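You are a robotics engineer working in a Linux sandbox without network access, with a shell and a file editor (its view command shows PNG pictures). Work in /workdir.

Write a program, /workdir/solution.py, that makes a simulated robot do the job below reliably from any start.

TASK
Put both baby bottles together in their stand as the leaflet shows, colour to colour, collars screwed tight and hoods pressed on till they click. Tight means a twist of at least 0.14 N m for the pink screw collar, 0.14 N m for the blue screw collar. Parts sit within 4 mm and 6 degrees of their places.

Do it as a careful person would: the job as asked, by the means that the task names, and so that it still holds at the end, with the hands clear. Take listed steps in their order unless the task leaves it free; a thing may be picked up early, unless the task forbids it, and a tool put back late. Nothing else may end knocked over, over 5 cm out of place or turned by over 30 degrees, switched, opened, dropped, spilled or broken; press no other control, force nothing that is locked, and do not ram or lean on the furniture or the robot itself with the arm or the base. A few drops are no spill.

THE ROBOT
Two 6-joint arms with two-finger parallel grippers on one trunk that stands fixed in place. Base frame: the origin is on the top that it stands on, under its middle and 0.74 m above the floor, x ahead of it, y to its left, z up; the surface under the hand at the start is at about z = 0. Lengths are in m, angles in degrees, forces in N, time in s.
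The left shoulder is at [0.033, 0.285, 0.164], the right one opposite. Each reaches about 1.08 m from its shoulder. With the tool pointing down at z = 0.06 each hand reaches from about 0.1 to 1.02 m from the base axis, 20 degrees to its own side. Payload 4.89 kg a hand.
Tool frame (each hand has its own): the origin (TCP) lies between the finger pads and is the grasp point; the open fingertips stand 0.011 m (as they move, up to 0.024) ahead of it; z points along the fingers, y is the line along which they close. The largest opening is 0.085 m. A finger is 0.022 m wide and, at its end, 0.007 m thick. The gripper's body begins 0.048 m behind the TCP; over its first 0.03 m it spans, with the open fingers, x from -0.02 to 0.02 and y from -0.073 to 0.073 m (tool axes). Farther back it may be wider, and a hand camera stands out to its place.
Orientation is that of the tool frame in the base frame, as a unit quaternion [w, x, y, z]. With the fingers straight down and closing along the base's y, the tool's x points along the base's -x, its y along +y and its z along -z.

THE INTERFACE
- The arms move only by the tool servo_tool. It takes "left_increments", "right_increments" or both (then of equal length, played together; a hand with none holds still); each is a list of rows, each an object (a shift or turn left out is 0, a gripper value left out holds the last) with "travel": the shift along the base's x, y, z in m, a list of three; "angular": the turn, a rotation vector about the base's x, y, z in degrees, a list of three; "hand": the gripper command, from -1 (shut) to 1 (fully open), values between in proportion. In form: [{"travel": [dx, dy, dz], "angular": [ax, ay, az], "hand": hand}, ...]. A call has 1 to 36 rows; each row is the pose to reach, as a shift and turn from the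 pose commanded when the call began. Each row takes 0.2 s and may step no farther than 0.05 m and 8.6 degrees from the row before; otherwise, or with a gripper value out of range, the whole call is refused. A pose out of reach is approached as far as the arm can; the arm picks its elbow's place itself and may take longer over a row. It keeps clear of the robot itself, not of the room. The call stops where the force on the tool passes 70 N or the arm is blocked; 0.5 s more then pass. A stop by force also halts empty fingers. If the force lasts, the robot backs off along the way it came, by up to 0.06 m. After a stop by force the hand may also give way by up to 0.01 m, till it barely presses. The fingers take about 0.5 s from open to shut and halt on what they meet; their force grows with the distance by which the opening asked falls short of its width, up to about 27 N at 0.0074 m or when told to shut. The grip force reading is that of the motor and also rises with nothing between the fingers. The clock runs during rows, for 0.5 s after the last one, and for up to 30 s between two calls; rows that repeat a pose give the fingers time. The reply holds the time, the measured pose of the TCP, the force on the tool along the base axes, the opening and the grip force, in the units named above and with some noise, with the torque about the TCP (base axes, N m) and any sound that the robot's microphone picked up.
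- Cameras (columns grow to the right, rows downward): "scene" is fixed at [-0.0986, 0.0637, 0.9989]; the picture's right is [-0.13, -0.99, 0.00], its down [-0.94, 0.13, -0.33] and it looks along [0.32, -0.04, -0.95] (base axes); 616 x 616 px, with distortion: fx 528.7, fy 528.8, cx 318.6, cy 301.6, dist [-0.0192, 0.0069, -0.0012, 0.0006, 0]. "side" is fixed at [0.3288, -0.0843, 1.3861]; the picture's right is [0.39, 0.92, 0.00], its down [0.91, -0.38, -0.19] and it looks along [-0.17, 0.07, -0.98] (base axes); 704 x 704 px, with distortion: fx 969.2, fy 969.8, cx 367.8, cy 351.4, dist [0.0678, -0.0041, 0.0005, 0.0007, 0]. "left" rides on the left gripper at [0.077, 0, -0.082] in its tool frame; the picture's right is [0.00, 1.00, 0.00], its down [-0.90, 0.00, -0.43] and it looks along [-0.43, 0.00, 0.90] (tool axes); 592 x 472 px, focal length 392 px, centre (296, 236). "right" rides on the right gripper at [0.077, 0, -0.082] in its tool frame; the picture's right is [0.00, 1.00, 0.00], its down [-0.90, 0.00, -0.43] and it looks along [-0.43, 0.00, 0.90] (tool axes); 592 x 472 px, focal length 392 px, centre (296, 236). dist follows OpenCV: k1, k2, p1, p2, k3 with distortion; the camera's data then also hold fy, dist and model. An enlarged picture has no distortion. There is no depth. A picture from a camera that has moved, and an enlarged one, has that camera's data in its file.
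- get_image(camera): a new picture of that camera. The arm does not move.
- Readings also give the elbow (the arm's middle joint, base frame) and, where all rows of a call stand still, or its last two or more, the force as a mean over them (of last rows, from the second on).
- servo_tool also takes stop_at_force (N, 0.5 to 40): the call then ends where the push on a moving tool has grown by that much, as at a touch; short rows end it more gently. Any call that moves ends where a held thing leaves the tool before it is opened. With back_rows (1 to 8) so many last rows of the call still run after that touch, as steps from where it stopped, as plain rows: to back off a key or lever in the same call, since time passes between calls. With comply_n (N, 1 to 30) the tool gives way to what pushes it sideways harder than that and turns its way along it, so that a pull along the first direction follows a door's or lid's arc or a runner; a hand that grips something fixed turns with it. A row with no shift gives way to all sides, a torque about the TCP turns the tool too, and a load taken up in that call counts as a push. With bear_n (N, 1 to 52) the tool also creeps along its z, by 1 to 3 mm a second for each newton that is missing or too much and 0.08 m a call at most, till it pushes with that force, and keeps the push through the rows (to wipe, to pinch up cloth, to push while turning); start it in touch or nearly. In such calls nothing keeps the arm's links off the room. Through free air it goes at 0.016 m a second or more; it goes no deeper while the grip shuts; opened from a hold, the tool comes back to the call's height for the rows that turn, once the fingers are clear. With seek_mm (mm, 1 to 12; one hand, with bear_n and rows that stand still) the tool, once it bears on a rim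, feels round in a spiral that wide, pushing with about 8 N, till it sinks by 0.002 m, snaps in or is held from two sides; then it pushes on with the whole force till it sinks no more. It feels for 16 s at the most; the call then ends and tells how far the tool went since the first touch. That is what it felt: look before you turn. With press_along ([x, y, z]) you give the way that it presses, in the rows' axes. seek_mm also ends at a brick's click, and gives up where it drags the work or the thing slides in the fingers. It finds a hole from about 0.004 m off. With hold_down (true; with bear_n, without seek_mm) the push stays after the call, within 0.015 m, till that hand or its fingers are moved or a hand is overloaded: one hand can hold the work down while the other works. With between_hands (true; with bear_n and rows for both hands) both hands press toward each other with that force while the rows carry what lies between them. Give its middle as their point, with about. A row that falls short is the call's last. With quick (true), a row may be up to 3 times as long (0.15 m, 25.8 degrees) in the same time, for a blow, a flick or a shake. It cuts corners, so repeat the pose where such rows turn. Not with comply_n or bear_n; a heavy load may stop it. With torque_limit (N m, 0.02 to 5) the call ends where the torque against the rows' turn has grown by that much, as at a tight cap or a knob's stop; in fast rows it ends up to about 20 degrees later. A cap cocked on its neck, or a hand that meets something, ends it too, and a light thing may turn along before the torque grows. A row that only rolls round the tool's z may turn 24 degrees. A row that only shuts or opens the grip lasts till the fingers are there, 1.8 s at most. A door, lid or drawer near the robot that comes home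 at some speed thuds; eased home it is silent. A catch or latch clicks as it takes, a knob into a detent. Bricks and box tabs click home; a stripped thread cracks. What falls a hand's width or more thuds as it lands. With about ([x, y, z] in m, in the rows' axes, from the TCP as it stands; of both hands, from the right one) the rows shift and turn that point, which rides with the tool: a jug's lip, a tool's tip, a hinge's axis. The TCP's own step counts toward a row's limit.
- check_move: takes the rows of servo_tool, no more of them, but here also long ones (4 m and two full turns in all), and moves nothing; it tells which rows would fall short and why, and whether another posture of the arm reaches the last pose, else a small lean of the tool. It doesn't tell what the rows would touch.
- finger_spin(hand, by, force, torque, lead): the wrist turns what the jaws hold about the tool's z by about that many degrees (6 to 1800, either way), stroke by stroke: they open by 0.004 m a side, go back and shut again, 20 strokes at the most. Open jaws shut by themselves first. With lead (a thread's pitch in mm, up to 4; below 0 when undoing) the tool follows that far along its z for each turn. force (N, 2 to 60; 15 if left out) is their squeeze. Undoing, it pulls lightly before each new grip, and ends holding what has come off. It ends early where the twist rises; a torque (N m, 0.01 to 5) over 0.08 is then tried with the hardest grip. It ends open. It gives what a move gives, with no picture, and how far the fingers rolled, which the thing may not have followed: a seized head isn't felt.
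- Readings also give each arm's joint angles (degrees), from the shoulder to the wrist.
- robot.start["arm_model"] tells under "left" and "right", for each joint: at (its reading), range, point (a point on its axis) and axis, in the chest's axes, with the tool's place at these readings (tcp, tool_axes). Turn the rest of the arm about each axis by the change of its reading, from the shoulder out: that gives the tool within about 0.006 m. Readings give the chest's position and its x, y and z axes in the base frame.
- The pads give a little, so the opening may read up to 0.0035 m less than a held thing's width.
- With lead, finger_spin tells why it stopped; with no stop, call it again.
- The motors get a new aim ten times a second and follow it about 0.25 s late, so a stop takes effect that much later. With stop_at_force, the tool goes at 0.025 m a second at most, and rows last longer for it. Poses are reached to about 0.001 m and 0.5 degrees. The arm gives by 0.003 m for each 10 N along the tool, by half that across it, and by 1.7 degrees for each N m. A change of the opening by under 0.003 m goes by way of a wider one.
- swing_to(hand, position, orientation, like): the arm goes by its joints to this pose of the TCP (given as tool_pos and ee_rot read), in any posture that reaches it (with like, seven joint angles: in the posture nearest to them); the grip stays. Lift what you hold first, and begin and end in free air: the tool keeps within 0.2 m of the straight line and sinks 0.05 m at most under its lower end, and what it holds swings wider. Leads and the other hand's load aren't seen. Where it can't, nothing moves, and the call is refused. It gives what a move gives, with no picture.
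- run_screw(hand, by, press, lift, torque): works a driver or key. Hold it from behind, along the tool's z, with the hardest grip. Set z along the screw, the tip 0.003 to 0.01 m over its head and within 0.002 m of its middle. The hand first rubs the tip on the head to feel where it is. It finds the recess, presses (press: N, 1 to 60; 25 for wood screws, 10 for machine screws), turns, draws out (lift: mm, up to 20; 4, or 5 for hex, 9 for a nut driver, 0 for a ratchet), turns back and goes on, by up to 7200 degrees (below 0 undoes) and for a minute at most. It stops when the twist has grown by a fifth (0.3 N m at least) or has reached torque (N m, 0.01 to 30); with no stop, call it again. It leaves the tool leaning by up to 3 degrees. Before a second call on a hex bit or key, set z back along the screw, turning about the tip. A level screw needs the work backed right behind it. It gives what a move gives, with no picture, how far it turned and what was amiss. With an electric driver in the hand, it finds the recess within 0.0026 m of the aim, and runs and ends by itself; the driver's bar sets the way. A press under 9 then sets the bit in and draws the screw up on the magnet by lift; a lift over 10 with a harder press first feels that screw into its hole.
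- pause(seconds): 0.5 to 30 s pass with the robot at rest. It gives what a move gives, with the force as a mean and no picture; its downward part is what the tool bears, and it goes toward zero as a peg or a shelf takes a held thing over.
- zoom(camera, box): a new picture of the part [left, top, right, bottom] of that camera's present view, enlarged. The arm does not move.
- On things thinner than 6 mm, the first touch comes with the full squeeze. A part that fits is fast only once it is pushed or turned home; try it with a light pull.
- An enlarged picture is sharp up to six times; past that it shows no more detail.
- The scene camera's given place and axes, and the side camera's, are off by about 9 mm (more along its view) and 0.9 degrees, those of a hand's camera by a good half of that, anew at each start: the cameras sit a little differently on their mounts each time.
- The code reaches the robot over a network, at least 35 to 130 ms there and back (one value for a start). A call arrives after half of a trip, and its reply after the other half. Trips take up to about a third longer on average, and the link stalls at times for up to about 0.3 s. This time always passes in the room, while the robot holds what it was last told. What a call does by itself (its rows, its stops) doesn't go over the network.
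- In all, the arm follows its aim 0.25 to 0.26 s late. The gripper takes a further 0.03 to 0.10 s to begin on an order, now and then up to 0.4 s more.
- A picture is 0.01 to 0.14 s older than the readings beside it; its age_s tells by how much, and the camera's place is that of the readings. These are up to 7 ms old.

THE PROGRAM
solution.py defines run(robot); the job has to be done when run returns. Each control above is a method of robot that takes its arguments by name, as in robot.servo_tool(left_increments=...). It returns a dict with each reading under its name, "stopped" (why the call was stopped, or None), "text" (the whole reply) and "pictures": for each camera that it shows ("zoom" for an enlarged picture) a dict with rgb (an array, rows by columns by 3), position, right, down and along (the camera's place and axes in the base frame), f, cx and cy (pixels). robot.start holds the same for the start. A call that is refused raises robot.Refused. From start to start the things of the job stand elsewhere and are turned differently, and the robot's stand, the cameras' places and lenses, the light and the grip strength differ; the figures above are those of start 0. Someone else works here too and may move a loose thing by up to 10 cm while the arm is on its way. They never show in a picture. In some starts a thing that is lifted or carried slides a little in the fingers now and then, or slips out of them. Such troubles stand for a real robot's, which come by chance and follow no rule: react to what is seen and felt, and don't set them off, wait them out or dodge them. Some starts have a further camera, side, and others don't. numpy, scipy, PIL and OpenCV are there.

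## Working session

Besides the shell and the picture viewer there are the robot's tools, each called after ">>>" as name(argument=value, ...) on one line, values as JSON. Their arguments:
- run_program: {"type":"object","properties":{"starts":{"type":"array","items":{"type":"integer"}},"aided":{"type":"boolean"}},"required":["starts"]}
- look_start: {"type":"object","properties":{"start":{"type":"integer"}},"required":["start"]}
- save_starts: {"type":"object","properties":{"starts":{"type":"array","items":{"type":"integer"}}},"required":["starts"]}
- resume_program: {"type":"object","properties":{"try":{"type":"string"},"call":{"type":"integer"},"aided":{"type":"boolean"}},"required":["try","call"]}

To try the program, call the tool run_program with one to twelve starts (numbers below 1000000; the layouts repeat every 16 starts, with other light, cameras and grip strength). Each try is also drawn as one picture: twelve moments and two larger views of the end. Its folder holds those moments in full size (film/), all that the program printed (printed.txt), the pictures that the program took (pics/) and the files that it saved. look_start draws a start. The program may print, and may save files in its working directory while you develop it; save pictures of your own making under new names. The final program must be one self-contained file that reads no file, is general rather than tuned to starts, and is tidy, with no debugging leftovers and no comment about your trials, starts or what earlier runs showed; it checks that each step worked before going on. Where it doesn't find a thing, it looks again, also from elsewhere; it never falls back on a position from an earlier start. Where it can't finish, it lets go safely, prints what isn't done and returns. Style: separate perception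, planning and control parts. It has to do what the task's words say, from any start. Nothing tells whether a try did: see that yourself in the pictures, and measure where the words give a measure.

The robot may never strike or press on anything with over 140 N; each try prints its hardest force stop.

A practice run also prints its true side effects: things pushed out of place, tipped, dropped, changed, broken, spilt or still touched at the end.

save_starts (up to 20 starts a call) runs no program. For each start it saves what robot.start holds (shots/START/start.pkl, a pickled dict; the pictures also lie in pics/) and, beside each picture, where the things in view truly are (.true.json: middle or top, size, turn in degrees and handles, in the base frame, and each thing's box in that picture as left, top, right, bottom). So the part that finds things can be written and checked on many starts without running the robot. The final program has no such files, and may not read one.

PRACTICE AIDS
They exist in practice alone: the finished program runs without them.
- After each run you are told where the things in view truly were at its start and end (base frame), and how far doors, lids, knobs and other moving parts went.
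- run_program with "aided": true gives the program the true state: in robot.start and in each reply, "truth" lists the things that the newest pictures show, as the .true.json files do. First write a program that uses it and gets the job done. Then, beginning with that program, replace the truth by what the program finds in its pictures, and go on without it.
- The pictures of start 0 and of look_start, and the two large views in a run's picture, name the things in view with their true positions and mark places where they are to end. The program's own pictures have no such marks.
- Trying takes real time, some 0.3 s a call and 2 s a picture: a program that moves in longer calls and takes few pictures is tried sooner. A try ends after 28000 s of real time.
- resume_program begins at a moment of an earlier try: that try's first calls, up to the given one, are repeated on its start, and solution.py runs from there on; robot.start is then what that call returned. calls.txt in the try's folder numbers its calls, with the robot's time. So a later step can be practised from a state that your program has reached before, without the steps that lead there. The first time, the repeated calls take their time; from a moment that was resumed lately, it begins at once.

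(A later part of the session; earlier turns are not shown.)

```bash
cd /workdir && ls && wc -l src/* && cat mkcore.sh dev.sh && cat src/a_head.py src/b_kin.py src/b2_parts.py
```

```text
__pycache__
an_chk.py
arms.py
arms2.py
build.sh
cal.py
core.py
cov.py
cs.py
dev.sh
feas.py
feas2.py
feas3.py
feas4.py
geo.py
last.sh
mkcore.sh
mont.py
pics
pl.py
prof.py
pv.py
runs
shots
solution.py
src
start0
t1.py
th.py
truth.py
ts.py
ts2.py
tw.py
view
xb.sh
    11 src/a_head.py
   112 src/b2_parts.py
   119 src/b_kin.py
   264 src/c1_fit.py
   277 src/c2_find.py
    34 src/c_aided.py
   359 src/d_plan.py
   110 src/e_ctl.py
   387 src/f_job.py
    26 src/x1.py
    48 src/x10.py
     3 src/x11.py
    16 src/x2.py
    24 src/x3.py
    13 src/x4.py
    24 src/x5.py
    14 src/x6.py
    21 src/x7.py
    16 src/x8.py
    12 src/x9.py
    80 src/x_aid.py
    84 src/z_dev.py
  2054 total
cd /workdir; cat src/a_head.py src/b_kin.py src/b2_parts.py src/c1_fit.py src/c2_find.py src/d_plan.py src/e_ctl.py src/f_job.py > core.py
cd /workdir; sh mkcore.sh; ./build.sh core.py src/z_dev.py
"""Assemble two baby bottles in their stand: bottle, vent tube, teat, screw collar, hood."""
import itertools
from dataclasses import dataclass, field
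from functools import partial

import cv2
import numpy as np
from scipy import ndimage
from scipy.optimize import least_squares, linear_sum_assignment
from scipy.spatial.transform import Rotation

# ======================================================================================
# Geometry of the robot
# ======================================================================================
UP = np.array([0.0, 0.0, 1.0])
TOOL_DOWN = np.diag([-1.0, 1.0, -1.0])
SIDES = ("left", "right")
MIRROR = {"left": np.array([1.0, 1.0, 1.0]), "right": np.array([1.0, -1.0, 1.0])}
SHOULDER = np.array([0.06, 0.42, 0.164])
UPPER_ARM, FOREARM, WRIST_ASIDE, WRIST_AHEAD, WRIST_TO_TCP = 0.425, 0.392, 0.134, 0.1, 0.242
JOINT_LOW = np.radians([-165, -90, 8, -60, 15, -170])
JOINT_HIGH = np.radians([165, 107, 160, 268, 165, 170])
MAX_OPENING = 0.085


def other(side):
    return SIDES[1 - SIDES.index(side)]


def turn(axis, angle):
    """Rotation matrices about one base axis (0, 1 or 2); angle in radians, of any shape."""
    angle = np.asarray(angle, float)
    i, j = (axis + 1) % 3, (axis + 2) % 3
    m = np.zeros(angle.shape + (3, 3))
    m[..., axis, axis] = 1
    m[..., i, i] = m[..., j, j] = np.cos(angle)
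    m[..., j, i] = np.sin(angle)
    m[..., i, j] = -np.sin(angle)
    return m


def tool_rotation(yaw, lean=0.0):
    """Tool pointing down, turned by yaw; a positive lean tips the wrist away from its camera."""
    return turn(2, yaw) @ turn(1, lean) @ TOOL_DOWN


def rotation_vector(matrix):
    return Rotation.from_matrix(matrix).as_rotvec()


def forward(side, q):
    """Places of an arm's joints and its tool pose for joint angles q (..., 6)."""
    q = np.asarray(q, float)
    pan = turn(2, -q[..., 0])
    ahead, aside = pan[..., :, 0], pan[..., :, 1]

    def link(angle):
        return np.sin(angle)[..., None] * ahead + np.cos(angle)[..., None] * UP

    pitch = q[..., 1] + q[..., 2] - q[..., 3]
    rot = pan @ turn(1, pitch) @ turn(0, q[..., 4] - np.pi / 2) @ turn(2, q[..., 5]) @ TOOL_DOWN
    elbow = SHOULDER + UPPER_ARM * link(q[..., 1])
    wrist = elbow + FOREARM * link(q[..., 1] + q[..., 2])
    bend = wrist - WRIST_ASIDE * aside
    hand = bend + WRIST_AHEAD * link(pitch + np.pi / 2)
    m = MIRROR[side]
    places = dict(shoulder=SHOULDER + 0 * aside, aside=aside, elbow=elbow, wrist=wrist, bend=bend,
                  hand=hand, tcp=hand + WRIST_TO_TCP * rot[..., :, 2])
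    places = {name: value * m for name, value in places.items()}
    places["rot"] = rot * np.outer(m, m)
    return places


def inverse(side, position, rot):
    """Joint angles (elbow up, wrist unflipped) for tool poses; NaN where out of reach."""
    m = MIRROR[side]
    rot = rot * np.outer(m, m)
    hand = position * m - WRIST_TO_TCP * rot[..., :, 2] - SHOULDER
    with np.errstate(invalid="ignore"):
        radius = np.hypot(hand[..., 0], hand[..., 1])
        pan = -np.arctan2(hand[..., 1], hand[..., 0]) - np.arcsin(WRIST_ASIDE / radius)
        local = turn(2, pan) @ rot @ TOOL_DOWN
        pitch = np.arctan2(local[..., 0, 2], local[..., 2, 2])
        roll = -np.arcsin(np.clip(local[..., 1, 2], -1, 1))
        spin = np.arctan2(local[..., 1, 0], local[..., 1, 1])
        out = np.sqrt(radius ** 2 - WRIST_ASIDE ** 2) - WRIST_AHEAD * np.cos(pitch)
        high = hand[..., 2] + WRIST_AHEAD * np.sin(pitch)
        elbow = np.arccos((out ** 2 + high ** 2 - UPPER_ARM ** 2 - FOREARM ** 2) / (2 * UPPER_ARM * FOREARM))
        lift = np.arctan2(out, high) - np.arctan2(FOREARM * np.sin(elbow), UPPER_ARM + FOREARM * np.cos(elbow))
        q = np.stack([pan, lift, elbow, lift + elbow - pitch, roll + np.pi / 2, spin], -1)
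        within = np.all((q >= JOINT_LOW) & (q <= JOINT_HIGH), -1)
    return np.where(within[..., None], q, np.nan)


def arm_capsules(places):
    """The arm as capsules (start, end, radius); the first four are its base and upper arm."""
    s, a, e, w, b, h = (places[k] for k in ("shoulder", "aside", "elbow", "wrist", "bend", "hand"))
    z = places["rot"][..., :, 2]
    return [(s - 0.17 * UP, s, 0.066),
            (s, s - 0.158 * a, 0.063),
            (s - 0.138 * a, e - 0.138 * a, 0.054),
            (e - 0.158 * a, e - 0.015 * a, 0.062),
            (e - 0.007 * a, w - 0.007 * a, 0.043),
            (w + 0.015 * a, b, 0.044),
            (b - 0.25 * (h - b), h, 0.044),
            (h - 0.025 * z, h + 0.14 * z, 0.041)]


def finger_reach(opening):
    """How far the fingertips stand ahead of the TCP at this opening."""
    return 0.024 - 0.013 * (opening / MAX_OPENING) ** 2.5


def gripper_spheres(opening):
    """Rows of x, y, z, radius in the tool frame that cover fingers, linkage and camera."""
    half, tip = opening / 2, finger_reach(opening)
    knuckle = 0.045 + 0.2 * opening
    spheres = [(0.0, 0.0, -0.075, 0.033), (0.06, 0.0, -0.105, 0.012), (0.089, 0.0, -0.098, 0.021),
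               (-0.042, 0.0, -0.085, 0.019), (-0.042, 0.0, -0.11, 0.019)]
    for sy, sx in itertools.product((-1, 1), repeat=2):
        spheres += [(0.006 * sx, sy * (half + 0.004), tip - 0.005, 0.0055),
                    (0.005 * sx, sy * (half + 0.006), tip - 0.017, 0.008),
                    (0.005 * sx, sy * (half + 0.007), tip - 0.031, 0.009),
                    (0.007 * sx, sy * (half + 0.02), tip - 0.047, 0.012),
                    (0.007 * sx, sy * (half + 0.02 + knuckle) / 2, tip - 0.066, 0.014),
                    (0.007 * sx, sy * knuckle, -0.07, 0.014),
                    (0.007 * sx, sy * 0.03, -0.07, 0.016)]
    return np.array(spheres)


# ======================================================================================
# The things of the job
# ======================================================================================
@dataclass(frozen=True)
class Shape:
    """A body of revolution; heights count from its foot."""
    bulk: tuple        # cylinders (radius, bottom, top) that contain it
    width: float       # what the fingers read when they hold it
    floor: float       # the fingers stay above this height
    bite: float        # how far from the fingertips its axis crosses the pads
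    rests: float       # height of its foot where it waits
    seat: float        # height of its foot once it is put on
    engage: float      # how far it slides down over what is beneath it

    @property
    def height(self):
        return self.bulk[-1][2]

    @property
    def radius(self):
        return max(radius for radius, _, _ in self.bulk)


SHAPES = {
    "bottle": Shape(((0.029, 0.0, 0.106), (0.0235, 0.106, 0.122)), 0.058, 0.068, 0.016, 0.0, 0.010, 0.026),
    "vent": Shape(((0.004, 0.0, 0.062), (0.022, 0.062, 0.070), (0.009, 0.070, 0.084)),
                  0.0166, 0.0715, 0.006, 0.016, 0.064, 0.068),
    "teat": Shape(((0.022, 0.0, 0.003), (0.018, 0.003, 0.024), (0.008, 0.024, 0.047)),
                  0.0128, 0.029, 0.006, 0.0, 0.134, 0.016),
    "collar": Shape(((0.028, 0.0, 0.026),), 0.056, 0.003, 0.010, 0.0, 0.127, 0.054),
    "hood": Shape(((0.0275, 0.0, 0.051),), 0.055, 0.004, 0.012, 0.0, 0.140, 0.041),
}
ORDER = ("bottle", "vent", "teat", "collar", "hood")
COLOURS = ("pink", "blue")
OWN_COLOUR = {"vent": "green", "teat": "yellow"}
STAND_HALF = np.array([0.108, 0.05, 0.018])
STAND_TOP, WELL_SPACING = 0.036, 0.116
RACK_HALF, RACK_TOP, RACK_SPACING = np.array([0.066, 0.036, 0.039]), 0.078, 0.076
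LEAFLET_WIDTH, LEAFLET_DEPTH, LEAFLET_HEIGHT = 0.42, 0.146, 0.265


@dataclass(eq=False)
class Part:
    kind: str
    colour: str
    foot: np.ndarray
    axis: np.ndarray = field(default_factory=UP.copy)
    well: str = None

    @property
    def shape(self):
        return SHAPES[self.kind]

    @property
    def name(self):
        return f"{self.colour} {self.kind}"

    @property
    def in_rack(self):
        return self.kind == "vent" and self.well is None and abs(self.foot[2] - self.shape.rests) < 0.002 and self.axis[2] > 0.98

    def solids(self):
        return [cylinder(self.foot + bottom * self.axis, radius, top - bottom, self.axis)
                for radius, bottom, top in self.shape.bulk]


@dataclass
class World:
    """Where things were last seen. Rack and leaflet are given as (x, y, yaw)."""
    wells: dict = field(default_factory=dict)
    parts: list = field(default_factory=list)
    rack: np.ndarray = None
    leaflet: np.ndarray = None

    def stack(self, colour):
        return sorted((part for part in self.parts if part.well == colour), key=lambda part: ORDER.index(part.kind))

    def has(self, kind, colour):
        return any(part.kind == kind for part in self.stack(colour))

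    def loose(self, kind, colour):
        """The parts of this kind that could still go on the bottle of this colour."""
        return [part for part in self.parts
                if part.well is None and (part.kind, part.colour) == (kind, OWN_COLOUR.get(kind, colour))]

    def move_stand(self, wells):
        for part in self.parts:
            if part.well:
                part.foot = part.foot + wells[part.well] - self.wells[part.well]
        self.wells = wells

    def move_rack(self, vents):
        """Place the rack by the vent tubes that hang in it."""
        if len(vents) == 2:
            first, second = (vent.foot[:2] for vent in vents)
            self.rack = np.array([*(first + second) / 2, np.arctan2(*(second - first)[::-1])])
        elif vents and self.rack is not None:
            holes = self.rack[:2] + np.outer((-0.5, 0.5), RACK_SPACING * turn(2, self.rack[2])[:2, 0])
            self.rack[:2] += min(vents[0].foot[:2] - holes, key=np.linalg.norm)

    def solids(self, without=()):
        solids = [solid for part in self.parts if part not in without for solid in part.solids()]
        if self.wells:
            x, y, yaw = stand_pose(self.wells)
            solids.append(box(np.array([x, y, STAND_HALF[2]]), STAND_HALF, turn(2, yaw)))
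        if self.rack is not None:
            solids.append(box(np.array([*self.rack[:2], RACK_HALF[2] - 0.007]), RACK_HALF, turn(2, self.rack[2])))
        if self.leaflet is not None:
            solids.append(leaflet_solid(self.leaflet))
        return solids
```

```bash
cd /workdir && cat src/d_plan.py
```

```text
# ======================================================================================
# Planning: clearance and paths
# ======================================================================================
ROOM_FRONT, ROOM_LEFT = 0.63, 0.67
BODY_MARGIN, ELBOW_MARGIN = 0.016, 0.03  # the robot keeps this far from itself, and farther yet from an upper arm


def segment_distance(points, start, end):
    along = end - start
    t = np.clip(np.sum((points - start) * along, -1) / np.sum(along * along, -1), 0, 1)
    return np.linalg.norm(points - start - t[..., None] * along, axis=-1)


def outside(excess):
    """Signed distance from how far a point lies beyond each pair of faces."""
    return np.linalg.norm(np.maximum(excess, 0), axis=-1) + np.minimum(excess.max(-1), 0)


def capsule(start, end, radius):
    start, end = np.asarray(start, float), np.asarray(end, float)
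    return lambda p: segment_distance(p, start, end) - radius


def box(centre, half, rot=np.eye(3)):
    return lambda p: outside(np.abs((p - centre) @ rot) - half)


def cylinder(foot, radius, height, axis=UP):
    def distance(p):
        along = (p - foot) @ axis
        across = np.linalg.norm(p - foot - along[..., None] * axis, axis=-1)
        return outside(np.stack([across - radius, np.abs(along - height / 2) - height / 2], -1))
    return distance


def leaflet_solid(pose):
    """The leaning leaflet and all behind it; pose is the middle of its lower edge and its yaw."""
    slope = np.array([-LEAFLET_HEIGHT, 0.0, LEAFLET_DEPTH]) / np.hypot(LEAFLET_HEIGHT, LEAFLET_DEPTH)

    def distance(p):
        local = (p - [*pose[:2], 0.0]) @ turn(2, pose[2])
        return np.maximum(local @ slope, outside(np.stack([
            -local[..., 0], np.abs(local[..., 1]) - LEAFLET_WIDTH / 2, local[..., 2] - LEAFLET_HEIGHT], -1))) - 0.003
    return distance


MAST = [cylinder(np.zeros(3), 0.05, 0.09),
        box(np.array([-0.01, 0.0, 0.1]), np.array([0.095, 0.026, 0.011])),
        capsule((0.0, 0.0, 0.11), (-0.16, 0.0, 0.8), 0.02),
        capsule((-0.14, -0.03, 0.86), (-0.14, 0.03, 0.86), 0.07)]
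ARM_BASES = [cylinder(SHOULDER * MIRROR[side] * (1, 1, 0), 0.075, SHOULDER[2]) for side in SIDES]

SPHERES_PER_CAPSULE = (4, 9, 4, 10, 4, 4, 6)


class Body:
    """One arm in many postures q, covered by spheres from its shoulder to what it carries."""

    def __init__(self, side, q, opening=MAX_OPENING, load=None):
        self.side, self.shape = side, np.shape(q)[:-1]
        q = np.reshape(q, (-1, 6))
        self.valid = np.all(np.isfinite(q), -1)
        places = forward(side, q[self.valid])
        self.capsules = arm_capsules(places)
        centres, radii = [], []
        for (start, end, radius), count in zip(self.capsules[1:], SPHERES_PER_CAPSULE):
            t = np.linspace(0, 1, count)[:, None]
            centres.append(start[:, None] * (1 - t) + end[:, None] * t)
            radii += [radius] * count
        hand = gripper_spheres(opening) if load is None else np.vstack([gripper_spheres(opening), load])
        centres.append(places["tcp"][:, None] + hand[:, :3] @ np.swapaxes(places["rot"], 1, 2))
        self.centres = np.concatenate(centres, 1)
        self.radii = np.concatenate([radii, hand[:, 3]])
        self.works_low = np.concatenate([np.zeros(len(radii), bool), hand[:, 2] > -0.02])

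    def least(self, distances):
        gaps = np.full(len(self.valid), -1.0)
        gaps[self.valid] = (distances - self.radii).min(-1, initial=1.0)
        return gaps.reshape(self.shape)

    def gap_to_room(self, solids):
        """Least distance to walls, table, mast, the arm's own base and the given solids."""
        p = self.centres
        gap = np.minimum(ROOM_FRONT - p[..., 0], ROOM_LEFT - p[..., 1])
        gap = np.minimum(gap, np.where(self.works_low & (p[..., 2] > self.radii + 0.0005), 1.0, p[..., 2]))
        for solid in solids + MAST:
            gap = np.minimum(gap, solid(p))
        wrist = sum(SPHERES_PER_CAPSULE[:5])
        for start, end, radius in self.capsules[:3]:
            own = segment_distance(p[:, wrist:], start[:, None], end[:, None]) - radius
            gap[:, wrist:] = np.minimum(gap[:, wrist:], own - BODY_MARGIN)
        return self.least(gap)

    def gap_to_arm(self, other_q):
        gaps = np.array([solid(self.centres) for solid in arm_solids(other(self.side), other_q)])
        gaps[2:4] -= ELBOW_MARGIN
        gaps[4:, :, SPHERES_PER_CAPSULE[0]:sum(SPHERES_PER_CAPSULE[:3])] -= ELBOW_MARGIN
        return self.least(gaps.min(0) - BODY_MARGIN)


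@dataclass
class Space:
    """What one arm has to keep clear of, and the shape of its hand meanwhile."""
    side: str
    solids: list
    other_q: np.ndarray
    opening: float = MAX_OPENING
    load: np.ndarray = None

    def clearance(self, q):
        body = Body(self.side, q, self.opening, self.load)
        return np.minimum(body.gap_to_room(self.solids), body.gap_to_arm(self.other_q))


def arm_solids(side, q):
    places = forward(side, q)

    def on_tool(start, end, radius):
        return capsule(places["tcp"] + places["rot"] @ start, places["tcp"] + places["rot"] @ end, radius)

    return [capsule(*c) for c in arm_capsules(places)] + [
        on_tool((0, -0.055, -0.06), (0, 0.055, -0.06), 0.028), on_tool((-0.035, 0, -0.1), (0.089, 0, -0.1), 0.026),
        on_tool((0, -0.048, -0.04), (0, -0.044, 0.005), 0.016), on_tool((0, 0.048, -0.04), (0, 0.044, 0.005), 0.016)]


JOINT_LEVER = np.array([0.7, 0.7, 0.6, 0.3, 0.25, 0.1])


def joint_line(a, b, step=0.02):
    """Postures from a to b so close that nothing on the arm moves much over step between two."""
    count = int(np.ceil(np.linalg.norm((b - a) * JOINT_LEVER) / step)) + 1
    return np.linspace(a, b, max(count, 2))


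def find_path(space, start, goal, margin=0.02, tries=400):
    """Waypoints in joint space from start to goal, or None."""
    ends = np.array([start, goal])
    end_gaps = space.clearance(ends)
    if end_gaps[1] < -0.002:
        return None

    def free(a, b):
        line = joint_line(a, b)
        from_ends = np.linalg.norm((line[:, None] - ends) * JOINT_LEVER, axis=-1)
        needed = np.minimum(margin, (end_gaps - 0.002 + 0.15 * from_ends).min(-1))
        return bool(np.all(space.clearance(line) >= needed))

    if free(start, goal):
        return [start, goal]
    rng = np.random.default_rng(0)
    trees = [[[start]], [[goal]]]
    for attempt in range(tries):
        spread = np.array([0.5, 0.4, 0.4, 0.0, 0.1, 0.8]) * min(1.5, 0.3 + attempt / 60)
        via = start + rng.uniform() * (goal - start)
        noise = rng.normal(size=6) * spread
        noise[3] = noise[1] + noise[2] + 0.1 * rng.normal()
        via = np.clip(via + noise, JOINT_LOW, JOINT_HIGH)
        if space.clearance(via) < margin:
            continue
        links = []
        for tree in trees:
            nearest = sorted(tree, key=lambda path: np.linalg.norm((path[-1] - via) * JOINT_LEVER))
            links.append(next((path for path in [tree[0]] + nearest[:2] if free(path[-1], via)), None))
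            if links[-1]:
                tree.append(links[-1] + [via])
        if all(links):
            return shorten(links[0] + [via] + links[1][::-1], free)
    return None


def shorten(path, free):
    short = [path[0]]
    i = 0
    while i < len(path) - 1:
        i = next(j for j in range(len(path) - 1, i, -1) if j == i + 1 or free(path[i], path[j]))
        short.append(path[i])
    return short


# ======================================================================================
# Planning: grasps
# ======================================================================================
YAWS = np.radians(np.arange(-180, 180, 10))
LEANS = np.radians([0, 10, -10, 20, -20, 30, -30, 40, 50])
HOVER = 0.07
LEAST_GAP, GOOD_GAP, HAND_LEEWAY = 0.003, 0.016, 0.008
SCREW_HEIGHT, SCREW_OPENING, HOLD_OPENING, HOLD_APPROACH = 0.144, 0.07, 0.08, 0.055
# Lean of the hand that holds a bottle from the side, and the height at which it takes hold.
HOLDS = ((-45, 0.056), (-50, 0.056), (-55, 0.058), (-60, 0.06), (-68, 0.07),
         (55, 0.056), (60, 0.056), (66, 0.058), (72, 0.062), (80, 0.075), (88, 0.088), (95, 0.088))
PARKS = [np.radians([pan, lift, elbow, lift + elbow, 90, pan])
         for pan, lift, elbow in ((-20, -15, 105), (10, -15, 90), (-55, -22, 62), (75, -25, 75))]


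def upright_to(axis):
    """The least rotation that takes the vertical to this axis."""
    return Rotation.align_vectors([axis], [UP])[0].as_matrix()


@dataclass
class Grip:
    """Foot and axis of a held part, in the tool frame."""
    foot: np.ndarray
    axis: np.ndarray

    @classmethod
    def planned(cls, shape, lean):
        axis = tool_rotation(0.0, lean).T @ UP
        touch = shape.floor + shape.bite * np.cos(lean) + 0.011 * abs(np.sin(lean))
        return cls((finger_reach(shape.width) - shape.bite) * UP - touch * axis, axis)

    def tool_pose(self, foot, yaw, axis=UP):
        """Where the tool is when the part stands at foot, for each turn about the part's axis."""
        rot = upright_to(axis) @ turn(2, yaw) @ upright_to(TOOL_DOWN @ self.axis).T @ TOOL_DOWN
        return foot - rot @ self.foot, rot

    def place(self, part, position, rot):
        """Note where the part is while the tool has this pose."""
        part.foot, part.axis = position + rot @ self.foot, rot @ self.axis

    def spheres(self, shape):
        rows = []
        for radius, bottom, top in shape.bulk:
            inset = min(0.6 * radius, (top - bottom) / 2)
            for height in np.linspace(bottom + inset, top - inset, 1 + round((top - bottom) / 0.025)):
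                rows.append([*(self.foot + height * self.axis), 1.15 * radius])
        return np.array(rows)


@dataclass
class Move:
    """A straight stroke of one hand at a turn about a part's axis, and where the other arm waits."""
    side: str
    grip: Grip
    yaw: float
    rot: np.ndarray
    way_out: np.ndarray
    park: np.ndarray
    merit: float


def open_width(shape):
    return min(MAX_OPENING, shape.width + 0.022)


def near_height(shape):
    """How far back from its grasp the hand has its fingertips just over a part."""
    return shape.height - shape.floor + 0.008


def hover_height(shape):
    return max(HOVER, near_height(shape) + 0.025, shape.rests and RACK_TOP - shape.rests + 0.025)


@dataclass
class Screwing:
    """One hand holds the bottle from the side; the other turns from yaw `start` down to `end`."""
    holder: str
    position: np.ndarray
    rot: np.ndarray
    start: float
    end: float
    merit: float


def by_merit(plans):
    return sorted(plans, key=lambda plan: -plan.merit)


class Planner:
    """Chooses hands and grips; tool orientations that have just failed are shunned."""

    def __init__(self, world, arms):
        self.world, self.arms = world, arms
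        self.shunned = []

    def dislike(self, side, rot):
        return sum(0.01 * (np.sum(rot * failed, (-2, -1)) > 1 + 2 * np.cos(0.5))
                   for failed_side, failed in self.shunned if failed_side == side)

    def parks(self, side):
        """Postures in which an arm can wait, beginning with its present one."""
        clear = Body(side, np.array(PARKS)).gap_to_room(self.world.solids()) > 0.01
        return [self.arms[side].joints] + list(np.array(PARKS)[clear])

    def strokes(self, side, grip, foot, axis, ways, length, opening, solids):
        """Moves that reach a part at foot along one of the ways, the clearest for each way and park."""
        position, rot = grip.tool_pose(foot, YAWS, axis)
        moves = []
        for way in ways:
            way_out = np.broadcast_to(UP if way == "up" else -rot[:, :, 2], position.shape)
            q = inverse(side, position + np.linspace(0, length, 4)[:, None, None] * way_out, rot)
            body = Body(side, q, opening)
            room = body.gap_to_room(solids).min(0)
            if room.max() < LEAST_GAP:
                continue
            cost = self.dislike(side, rot) + 0.0005 * np.abs(np.nan_to_num(q[0, :, 5]))
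            for rank, park in enumerate(self.parks(other(side))):
                gap = np.minimum(room, body.gap_to_arm(park).min(0))
                merit = np.minimum(gap, GOOD_GAP) + 0.1 * np.minimum(gap, 0.04) - cost - 0.0005 * (rank + 2 * bool(rank))
                i = np.argmax(np.where(gap < LEAST_GAP, -np.inf, merit))
                if gap[i] >= LEAST_GAP:
                    moves.append(Move(side, grip, YAWS[i], rot[i], way_out[i], park, merit[i]))
        return by_merit(moves)

    def placing(self, side, part, grip, foot, beneath=()):
        """Ways to lower a held part till it stands at foot, best first."""
        shape = part.shape
        return self.strokes(side, grip, foot, UP, ["up"], shape.engage + 0.035, open_width(shape),
                            self.world.solids([part, *beneath]))

    def taking(self, part, colour):
        """Ways to take a part so that the same grip can put it on its bottle, best first."""
        shape, world = part.shape, self.world
        ways = ["up"] if part.kind == "vent" else ["up", "back"]
        moves = []
        for side, lean in itertools.product(SIDES, LEANS):
            cost = 0.012 * lean ** 2 + 0.003 * abs(lean) + 0.003 * (part.foot[1] * MIRROR[side][1] < 0)
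            if moves and max(move.merit for move in moves) > 1.25 * GOOD_GAP - cost:
                continue
            grip = Grip.planned(shape, lean)
            takes = self.strokes(side, grip, part.foot, part.axis, ways, hover_height(shape), open_width(shape),
                                 world.solids([part]))
            puts = takes and self.placing(side, part, grip, world.wells[colour] + shape.seat * UP, world.stack(colour))
            for take in takes[:3] if puts else []:
                take.merit = min(take.merit, puts[0].merit) - cost
                moves.append(take)
        return by_merit(moves)

    def screwing(self, colour):
        """Ways to hold a bottle while the other hand turns its collar, best first."""
        well, solids = self.world.wells[colour], self.world.solids(self.world.stack(colour))
        outward = well - np.mean(list(self.world.wells.values()), 0)
        plans = []
        for holder in SIDES:
            heights = SCREW_HEIGHT + np.array([0.0, HOVER])[:, None, None]
            q_turning = inverse(other(holder), well + heights * UP, tool_rotation(YAWS))
            turning = Body(other(holder), q_turning, SCREW_OPENING)
            turning_room = turning.gap_to_room(solids)
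            for lean, height in HOLDS:
                rot = tool_rotation(np.radians(np.arange(-180, 180, 5)), np.radians(lean))
                position = well + height * UP - 0.003 * rot[:, :, 2]
                q = inverse(holder, position - np.linspace(0, HOLD_APPROACH, 3)[:, None, None] * rot[:, :, 2], rot)
                room = Body(holder, q, HOLD_OPENING).gap_to_room(solids).min(0)
                cost = self.dislike(holder, rot) + np.full(len(rot), 0.004 * (outward[1] * MIRROR[holder][1] < 0))
                for i in np.nonzero(room > LEAST_GAP)[0]:
                    gaps = np.minimum(turning_room, turning.gap_to_arm(q[0, i]) + HAND_LEEWAY)
                    gaps[1] = np.minimum(gaps[1], turning.gap_to_arm(q[-1, i])[1]) - HAND_LEEWAY / 2
                    for steps in (15, 12, 9, 6):
                        window = (np.arange(len(YAWS))[:, None] + np.arange(steps + 1)) % len(YAWS)
                        smooth = np.all(np.abs(np.diff(q_turning[0, window, 5])) < 1, axis=1)
                        gap = np.where(smooth, np.minimum(gaps[0, window].min(1), gaps[1, window[:, -1]]), -1)
                        j = np.argmax(np.minimum(gap, 0.03) + 0.1 * gaps[0, window].mean(1))
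                        if gap[j] > LEAST_GAP:
                            merit = min(gap[j], room[i], GOOD_GAP) + 0.1 * min(room[i], 0.03) + 0.0003 * steps - cost[i]
                            plans.append(Screwing(holder, position[i], rot[i], YAWS[j] + np.radians(10 * steps), YAWS[j], merit))
        return by_merit(plans)
```

```bash
cd /workdir && cat src/e_ctl.py src/f_job.py
```

```text
# ======================================================================================
# Control: one arm
# ======================================================================================
class Trouble(Exception):
    """A step did not work."""


class NoWay(Trouble):
    """No clear path was found; nothing has been touched."""


def hand_command(opening):
    return float(np.clip(2 * opening / MAX_OPENING - 1, -1, 1))


class Arm:
    """Moves one hand. Rows count from the commanded pose, so that pose is tracked as `aim`."""

    def __init__(self, robot, side, readings):
        self.robot, self.side, self.readings = robot, side, readings
        self.aim, self.aim_rot = self.position, self.rot
        self.in_the_clear = self.aim, self.aim_rot
        self.sounds = ""

    def read(self, name):
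        return np.array(self.readings[f"{self.side}_{name}"], float)

    @property
    def position(self):
        return self.read("tool_pos")

    @property
    def rot(self):
        return Rotation.from_quat(np.roll(self.read("ee_rot"), -1)).as_matrix()

    @property
    def joints(self):
        return np.radians(np.delete(self.read("joint angles"), 2))

    @property
    def width(self):
        return float(self.read("gripper_width"))

    def row(self, position, rot):
        return {"travel": (position - self.aim).tolist(),
                "angular": np.degrees(rotation_vector(rot @ self.aim_rot.T)).tolist()}

    def play(self, rows, **options):
        """Send rows and bring the aim up to date."""
        reply = self.robot.servo_tool(**{f"{self.side}_increments": rows}, **options)
        self.readings.update(reply)
        self.sounds += str(reply.get("heard") or "")
        travel, angular = (np.array(rows[-1].get(key, (0, 0, 0)), float) for key in ("travel", "angular"))
        aim = self.aim + travel
        aim_rot = Rotation.from_rotvec(angular, degrees=True).as_matrix() @ self.aim_rot
        if "on the row's line" in (reply["stopped"] or "") and np.linalg.norm(travel) > 0.002:
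            aim = self.aim + travel * (self.position - self.aim) @ travel / (travel @ travel)
        if np.linalg.norm(aim - self.position) > 0.004 or "the measured one" in (reply["stopped"] or ""):
            aim = self.position
        elif np.linalg.norm(travel) > 0.01 and not reply["stopped"]:
            aim += 0.25 * (self.position - aim)
        if reply["stopped"] or np.linalg.norm(rotation_vector(aim_rot @ self.rot.T)) > 0.003:
            aim_rot = self.rot
        self.aim, self.aim_rot = aim, aim_rot
        return reply

    def follow(self, path):
        """Follow waypoints in joint space; True if the hand got to the last one."""
        fine = np.vstack([joint_line(a, b, 0.002) for a, b in zip(path, path[1:])])
        places = forward(self.side, fine)
        shift = np.linalg.norm(np.diff(places["tcp"], axis=0), axis=1)
        swing = Rotation.from_matrix(places["rot"][1:] @ np.swapaxes(places["rot"][:-1], 1, 2)).magnitude()
        sweep = np.abs(np.diff(fine[:, :3], axis=0)).max(1)
        progress = np.cumsum([0, *np.maximum.reduce([shift / 0.035, swing / 0.12, sweep / 0.13])])
        marks = np.linspace(0, progress[-1], int(progress[-1]) + 2)[1:]
        chosen = np.minimum(np.searchsorted(progress, marks), len(fine) - 1)
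        for leg in np.array_split(chosen, int(np.ceil(len(chosen) / 24))):
            rows = [self.row(places["tcp"][i], places["rot"][i]) for i in leg]
            stopped = self.play(rows + rows[-1:])["stopped"]
            self.in_the_clear = self.aim, self.aim_rot
            if stopped or np.linalg.norm(self.position - places["tcp"][leg[-1]]) > 0.006:
                return False
        return True

    def line(self, position, rot=None, step=0.02, **options):
        """Go straight to a pose; the reply tells whether something stopped the hand."""
        goal = self.row(position, self.aim_rot if rot is None else rot)
        travel, angular = np.array(goal["travel"]), np.array(goal["angular"])
        count = int(min(34, max(np.linalg.norm(travel) / step, np.linalg.norm(angular) / 7.0) + 1))
        rows = [{"travel": (travel * t).tolist(), "angular": (angular * t).tolist()}
                for t in np.arange(1, count + 1) / count]
        return self.play(rows + rows[-1:], **options)

    def fingers(self, opening):
        return self.play([{"hand": hand_command(opening)}] * 2)

    def back_off(self):
        """Go straight back to where the last way through free air ended."""
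        if np.linalg.norm(self.in_the_clear[0] - self.aim) > 0.003:
            self.line(*self.in_the_clear, step=0.012)

    def roll(self, angle, degrees_per_row, travel, **options):
        """Turn the tool clockwise about the vertical; returns how far it turned and whether it was stopped."""
        count = min(36, int(abs(np.degrees(angle)) / degrees_per_row) + 1)
        before = self.rot
        reply = self.play([{"travel": (travel * t).tolist(), "angular": [0.0, 0.0, -np.degrees(angle) * t]}
                           for t in np.arange(1, count + 1) / count], **options)
        return -rotation_vector(self.rot @ before.T)[2], bool(reply["stopped"])


# ======================================================================================
# Control: the job
# ======================================================================================
# Poses (x, y, yaw, lean) from which the left hand looks down on the table, round after round.
LOOKOUTS = (((0.16, 0.08, 60, 0), (0.1, 0.08, 30, 10), (0.16, 0.26, -90, 10)),
            ((0.22, 0.2, 0, 10), (0.28, 0.3, -40, 0), (0.28, 0.12, -130, 0)),
            ((0.2, 0.0, -20, 0), (0.3, 0.2, 80, 0), (0.32, 0.42, -90, 0)))
LOOKOUT_HEIGHT = 0.36
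ASIDES = np.array([(0, 0, 0), (0, 0, 0), (1, 0, 0), (-1, 0, 0), (0, 1, 0), (0, -1, 0)]) * 0.0012
HOME = 0.003
THREAD_PITCH, SNUG, TIGHT, TIGHT_FOOT = 0.004, 0.12, 0.3, 0.119
TRIES = 6


@dataclass
class Load:
    """A part in a hand, and where it was taken from."""
    arm: Arm
    part: Part
    grip: Grip
    origin: np.ndarray


class Job:
    def __init__(self, robot):
        self.readings = dict(robot.start)
        self.arms = {side: Arm(robot, side, self.readings) for side in SIDES}
        self.world = World()
        self.eyes = Eyes(robot, self.arms, self.world)
        self.load = None
        self.tight = set()

    @property
    def joints(self):
        return {side: arm.joints for side, arm in self.arms.items()}

    # ---- getting about

    def travel(self, side, goal):
        """Bring an arm to a posture by a clear path."""
        arm = self.arms[side]
        load = self.load if self.load and self.load.arm is arm else None
        for margin in (0.025, 0.012, 0.006):
            if np.abs(goal - arm.joints).max() < 0.003:
                return
            space = Space(side, self.world.solids([load.part] if load else []), self.arms[other(side)].joints,
                          arm.width, load and load.grip.spheres(load.part.shape))
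            path = find_path(space, arm.joints, goal, margin) if np.all(np.isfinite(goal)) else None
            if path:
                arrived = arm.follow(path)
                if load:
                    self.check_load()
                if arrived:
                    return
                if self.readings["stopped"]:
                    raise Trouble(f"the {side} arm was stopped on its way: {self.readings['stopped']}")
        raise NoWay(f"no clear path for the {side} arm")

    def go(self, side, position, rot):
        self.travel(side, inverse(side, position, rot))

    def make_room(self, side, park):
        """Have the other arm wait where a move of this one needs it."""
        try:
            self.travel(other(side), park)
        except NoWay:
            self.travel(side, PARKS[0])
            self.travel(other(side), park)

    def park(self):
        self.make_room("left", PARKS[0])
        self.travel("left", PARKS[0])

    # ---- looking round

    def look_from(self, side, poses):
        """Pictures from those of the tool poses that the arm can get to."""
        views = []
        for position, rot in poses:
            try:
                self.go(side, position, rot)
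            except NoWay:
                continue
            views.append(self.eyes.look(side))
        return views

    def look_round(self, side, lookouts):
        m = MIRROR[side]
        self.arms[side].fingers(MAX_OPENING)
        self.make_room(side, PARKS[0])
        return self.look_from(side, [(np.array([x, y, LOOKOUT_HEIGHT]) * m, tool_rotation(np.radians(yaw) * m[1], np.radians(lean)))
                                     for x, y, yaw, lean in lookouts])

    def get_bearings(self, side):
        """Find the stand and calibrate this hand's camera on its rings; returns the pictures from above."""
        for lookouts in (LOOKOUTS[0], *LOOKOUTS):
            views = self.look_round(side, lookouts)
            if views and self.eyes.first_sight(side, views):
                over = np.mean(list(self.world.wells.values()), 0) + (0.02, 0.0, 0.17)
                near = self.look_from(side, [(over, tool_rotation(np.radians(yaw) * MIRROR[side][1])) for yaw in (-100, 80)])
                if self.eyes.calibrate(side, views + near):
                    return views
        raise Trouble(f"the {side} hand's camera does not find the stand")

    def take_stock(self, views=()):
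        """Look round, from more and more places, till all things are found."""
        views = list(views)
        for lookouts in LOOKOUTS[bool(views):]:
            if views and self.eyes.take_stock(views):
                return
            views += [view for side in SIDES for view in self.look_round(side, lookouts)]
        self.eyes.take_stock(views)

    # ---- taking a part

    def approach(self, part, colour):
        """Bring the open fingers just over a part, and see twice that it is there; returns the move."""
        moves = plan_taking(self.world, part, colour, self.joints)
        if not moves:
            raise Trouble(f"no way to grasp the {part.name}")
        move, shape = moves[0], part.shape
        arm = self.arms[move.side]
        self.make_room(move.side, move.park)
        arm.fingers(open_width(shape))
        position, rot = move.grip.tool_pose(part.foot, move.yaw, part.axis)
        self.go(move.side, position + hover_height(shape) * move.way_out, rot)
        for leeway in (0.008, 0.002):
            before = part.foot
            if not self.eyes.locate(self.eyes.look(move.side), part) or np.linalg.norm(part.foot - before) > leeway:
                raise Trouble(f"the {part.name} is no longer where it was")
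            if leeway > 0.002:
                position, rot = move.grip.tool_pose(part.foot, move.yaw, part.axis)
                arm.line(position + near_height(shape) * move.way_out, rot)
        return move

    def take(self, part, colour):
        move, shape = self.approach(part, colour), part.shape
        arm = self.arms[move.side]
        position, rot = move.grip.tool_pose(part.foot, move.yaw, part.axis)
        if arm.line(position, rot, step=0.004, stop_at_force=5)["stopped"]:
            raise Trouble(f"the fingers met something on their way to the {part.name}")
        arm.fingers(0.0)
        if abs(arm.width - shape.width) > 0.004:
            raise Trouble(f"the fingers closed to {arm.width:.3f} m on the {part.name}")
        self.load = Load(arm, part, move.grip, part.foot)
        arm.line(position + 0.008 * UP)
        self.check_load()
        arm.line(position + 0.008 * UP + hover_height(shape) * move.way_out)
        self.check_load()
        arm.in_the_clear = arm.aim, arm.aim_rot
        self.see_load(self.eyes.look(move.side))

    def check_load(self):
        load = self.load
        load.grip.place(load.part, load.arm.position, load.arm.rot)
        if abs(load.arm.width - load.part.shape.width) > 0.006:
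            self.load = None
            self.world.parts.remove(load.part)
            raise Trouble(f"the {load.part.name} slipped out of the fingers")

    def see_load(self, view):
        """Measure how the part sits in the fingers; True if it was seen there."""
        grip = self.eyes.in_hand(view, self.load.part, self.load.grip)
        self.load.grip = grip or self.load.grip
        return grip is not None

    # ---- putting a part on

    def line_up(self, colour):
        """Bring the held part over its place, by one picture that shows both; returns the tool pose at its seat."""
        arm, part = self.load.arm, self.load.part
        stack = self.world.stack(colour)
        seat = np.array([*(stack[-1].foot if len(stack) > 1 else self.world.wells[colour])[:2], part.shape.seat])
        moves = plan_placing(self.world, arm.side, part, self.load.grip, seat, self.joints, stack)
        if not moves:
            raise Trouble(f"no way to put the {part.name} on")
        self.make_room(arm.side, moves[0].park)
        above = (part.shape.engage + 0.035) * UP
        best = None
        for aside in (0.012, 0.04, 0.0):
            position, rot = self.load.grip.tool_pose(seat, moves[0].yaw)
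            for view in self.look_from(arm.side, [(position + above - aside * rot[:, 0] * (1, 1, 0), rot)]):
                if self.see_load(view):
                    target = self.eyes.target(view, colour)
                    best = target if best is None or target.weight > best.weight else best
            if best and best.weight > 0.65:
                break
        if best is None or best.weight < SURE:
            raise Trouble(f"the {part.name} and its place cannot be made out")
        seat[:2] = best.foot[:2]
        position, rot = self.load.grip.tool_pose(seat, moves[0].yaw)
        self.go(arm.side, position + above, rot)
        return seat, position, rot

    def slide_home(self, position, rot):
        """Lower the held part to its seat, a little to either side if it catches on an edge; True if it got there."""
        arm, part = self.load.arm, self.load.part
        height, arm.sounds = part.shape.engage + 0.008, ""
        for aside in ASIDES:
            arm.line(position + aside + height * UP, rot)
            arm.line(position + aside - 0.005 * UP, rot, step=0.002, stop_at_force=4)
            if part.kind == "collar" and arm.position[2] - position[2] > HOME:
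                arm.play([{}] * 10, bear_n=6)
            if part.kind == "hood" and arm.position[2] - position[2] < HOME + 0.001 and not arm.sounds:
                arm.line(arm.aim - 0.01 * UP, step=0.002, stop_at_force=14)
            self.check_load()
            height = arm.position[2] - position[2]
            if "snap" in arm.sounds or height < HOME:
                return True
            before = part.foot
            if part.kind != "hood" and self.see_load(self.eyes.look(arm.side)):
                if part.foot[2] < part.shape.seat + HOME:
                    return True
                if np.linalg.norm((part.foot - before)[:2]) > 0.0015:
                    break
            height += 0.004
        arm.line(position + (part.shape.engage + 0.035) * UP, rot, step=0.01)
        self.check_load()
        return False

    def let_go(self, foot):
        arm, part = self.load.arm, self.load.part
        arm.fingers(open_width(part.shape))
        self.load = None
        part.foot, part.axis = foot, UP.copy()
        arm.line(arm.aim + hover_height(part.shape) * UP)
        arm.in_the_clear = arm.aim, arm.aim_rot

    def fit(self, kind, colour):
        """Take a part, put it on the bottle of this colour and see that it sits there."""
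        loose = self.world.loose(kind, colour)
        if not loose:
            raise Trouble(f"no {kind} for the {colour} bottle is in sight")
        part = min(loose, key=lambda part: np.linalg.norm(part.foot - self.world.wells[colour]))
        self.take(part, colour)
        arm = self.load.arm
        for _ in range(3):
            seat, position, rot = self.line_up(colour)
            if self.slide_home(position, rot):
                break
        else:
            raise Trouble(f"the {part.name} does not go home")
        clicked = "snap" in arm.sounds
        self.let_go(seat)
        part.well = colour
        if kind == "hood" and not clicked:
            self.press_on(arm, part)
        if not self.eyes.locate(self.eyes.look(arm.side), part) or np.linalg.norm(part.foot - seat) > 0.004:
            part.well = None
            raise Trouble(f"the {part.name} does not sit on the {colour} bottle")

    def press_on(self, arm, hood):
        """Press a hood down with the shut fingers."""
        top = hood.foot + (hood.shape.height + finger_reach(0.0)) * UP
        rot = tool_rotation(np.arctan2(-arm.rot[0, 1], arm.rot[1, 1]))
        arm.fingers(0.0)
        self.go(arm.side, top + 0.03 * UP, rot)
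        arm.line(top - 0.015 * UP, step=0.002, stop_at_force=30)
        arm.back_off()
        arm.fingers(open_width(hood.shape))

    def set_down(self):
        """Put the held part back where it was taken from."""
        arm, part, origin = self.load.arm, self.load.part, self.load.origin
        moves = plan_placing(self.world, arm.side, part, self.load.grip, origin, self.joints)
        if not moves:
            raise NoWay(f"no way to set the {part.name} down")
        position, rot = self.load.grip.tool_pose(origin, moves[0].yaw)
        self.make_room(arm.side, moves[0].park)
        self.go(arm.side, position + hover_height(part.shape) * UP, rot)
        arm.line(position - 0.004 * UP, rot, step=0.003, stop_at_force=4)
        self.check_load()
        self.let_go(origin)

    # ---- screwing

    def tighten(self, colour):
        """Hold a bottle with one hand and screw its collar tight with the other."""
        plans = plan_screwing(self.world, colour)
        if not plans:
            raise Trouble(f"no way to hold the {colour} bottle")
        plan, collar = plans[0], self.world.stack(colour)[-1]
        holder, turner = self.arms[plan.holder], self.arms[other(plan.holder)]
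        well = self.world.wells[colour]
        self.make_room(holder.side, PARKS[0])
        holder.fingers(HOLD_OPENING)
        self.go(holder.side, plan.position - HOLD_APPROACH * plan.rot[:, 2], plan.rot)
        turner.fingers(open_width(collar.shape))
        self.go(turner.side, well + (SCREW_HEIGHT + HOVER) * UP, tool_rotation(plan.start))
        if holder.line(plan.position + self.see_collar(turner, collar) - well, step=0.004, stop_at_force=5)["stopped"]:
            raise Trouble(f"the fingers met something on their way to the {colour} bottle")
        self.grasp(holder, SHAPES["bottle"])
        centre = self.see_collar(turner, collar) + SCREW_HEIGHT * UP
        if turner.line(centre, step=0.004, stop_at_force=5)["stopped"]:
            raise Trouble(f"the fingers met something on their way to the {collar.name}")
        self.screw(turner, centre, plan.start - plan.end)
        turner.fingers(open_width(collar.shape))
        turner.line(centre + HOVER * UP)
        turner.in_the_clear = turner.aim, turner.aim_rot
        collar.foot = np.array([*collar.foot[:2], TIGHT_FOOT + 0.002])
        self.see_collar(turner, collar)
        if collar.foot[2] > TIGHT_FOOT + 0.004:
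            raise Trouble(f"the {collar.name} has jammed before it was down")
        self.tight.add(colour)
        holder.fingers(HOLD_OPENING)
        holder.back_off()

    def see_collar(self, arm, collar):
        """The point of the table under a collar's axis, which has to be over its well."""
        well = self.world.wells[collar.well]
        if not self.eyes.locate(self.eyes.look(arm.side), collar) or np.linalg.norm((collar.foot - well)[:2]) > 0.008:
            raise Trouble(f"the {collar.name} is no longer where it was")
        return collar.foot * (1, 1, 0)

    def grasp(self, arm, shape):
        arm.fingers(0.0)
        if abs(arm.width - shape.width) > 0.005:
            raise Trouble(f"the {arm.side} fingers closed to {arm.width:.3f} m instead of {shape.width:.3f} m")

    def screw(self, arm, centre, stroke):
        """Turn the collar stroke by stroke till it is snug, then slowly, from a fresh grip, till it is tight."""
        total, snug = 0.0, False
        while total < 8 * np.pi:
            self.grasp(arm, SHAPES["collar"])
            angle, pace, limit = (np.radians(35), 1, TIGHT) if snug else (stroke, 5, SNUG)
            turned, stopped = arm.roll(angle, pace, -THREAD_PITCH * angle / (2 * np.pi) * UP, torque_limit=limit)
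            if stopped and snug:
                return
            total, snug = total + turned, stopped
            arm.fingers(SCREW_OPENING)
            arm.roll(-turned, 22, centre - arm.aim)
        raise Trouble("the collar turns without getting tight")

    # ---- the whole job

    def open_steps(self):
        """What the leaflet's first unfinished step still asks for, as pairs of words and action."""
        for kind in ORDER:
            steps = [(f"put the {kind} of the {colour} bottle in place", partial(self.fit, kind, colour))
                     for colour in COLOURS if not self.world.has(kind, colour)]
            if kind == "collar" and not steps:
                steps = [(f"screw the {colour} collar tight", partial(self.tighten, colour))
                         for colour in COLOURS if colour not in self.tight]
            if steps:
                return steps
        return []

    def free_hands(self):
        """Back both hands out of whatever they were at, and set down what one of them holds."""
        for arm in sorted(self.arms.values(), key=lambda arm: -arm.position[2]):
            if not (self.load and self.load.arm is arm):
                arm.fingers(min(MAX_OPENING, arm.width + 0.015))
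            arm.back_off()
        if self.load:
            self.set_down()

    def assemble(self):
        for arm in self.arms.values():
            arm.line(np.array([*arm.aim[:2], LOOKOUT_HEIGHT + 0.01]), step=0.035)
        self.park()
        self.take_stock([view for side in SIDES for view in self.get_bearings(side)])
        failures = 0
        while steps := self.open_steps():
            try:
                if failures:
                    self.free_hands()
                    self.take_stock()
                    steps = self.open_steps() or steps
                steps[failures // 2 % len(steps)][1]()
                failures = 0
            except Trouble:
                failures += 1
                if failures == TRIES:
                    raise


def run(robot):
    job = Job(robot)
    try:
        job.assemble()
    except (Trouble, robot.Refused) as trouble:
        print(f"Stopped: {trouble}. Not done: {'; '.join(words for words, _ in job.open_steps())}, and the steps after that.")
    for finish in (job.free_hands, job.park):
        try:
            finish()
        except (Trouble, robot.Refused) as trouble:
            print(f"The hands could not be cleared: {trouble}.")
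```

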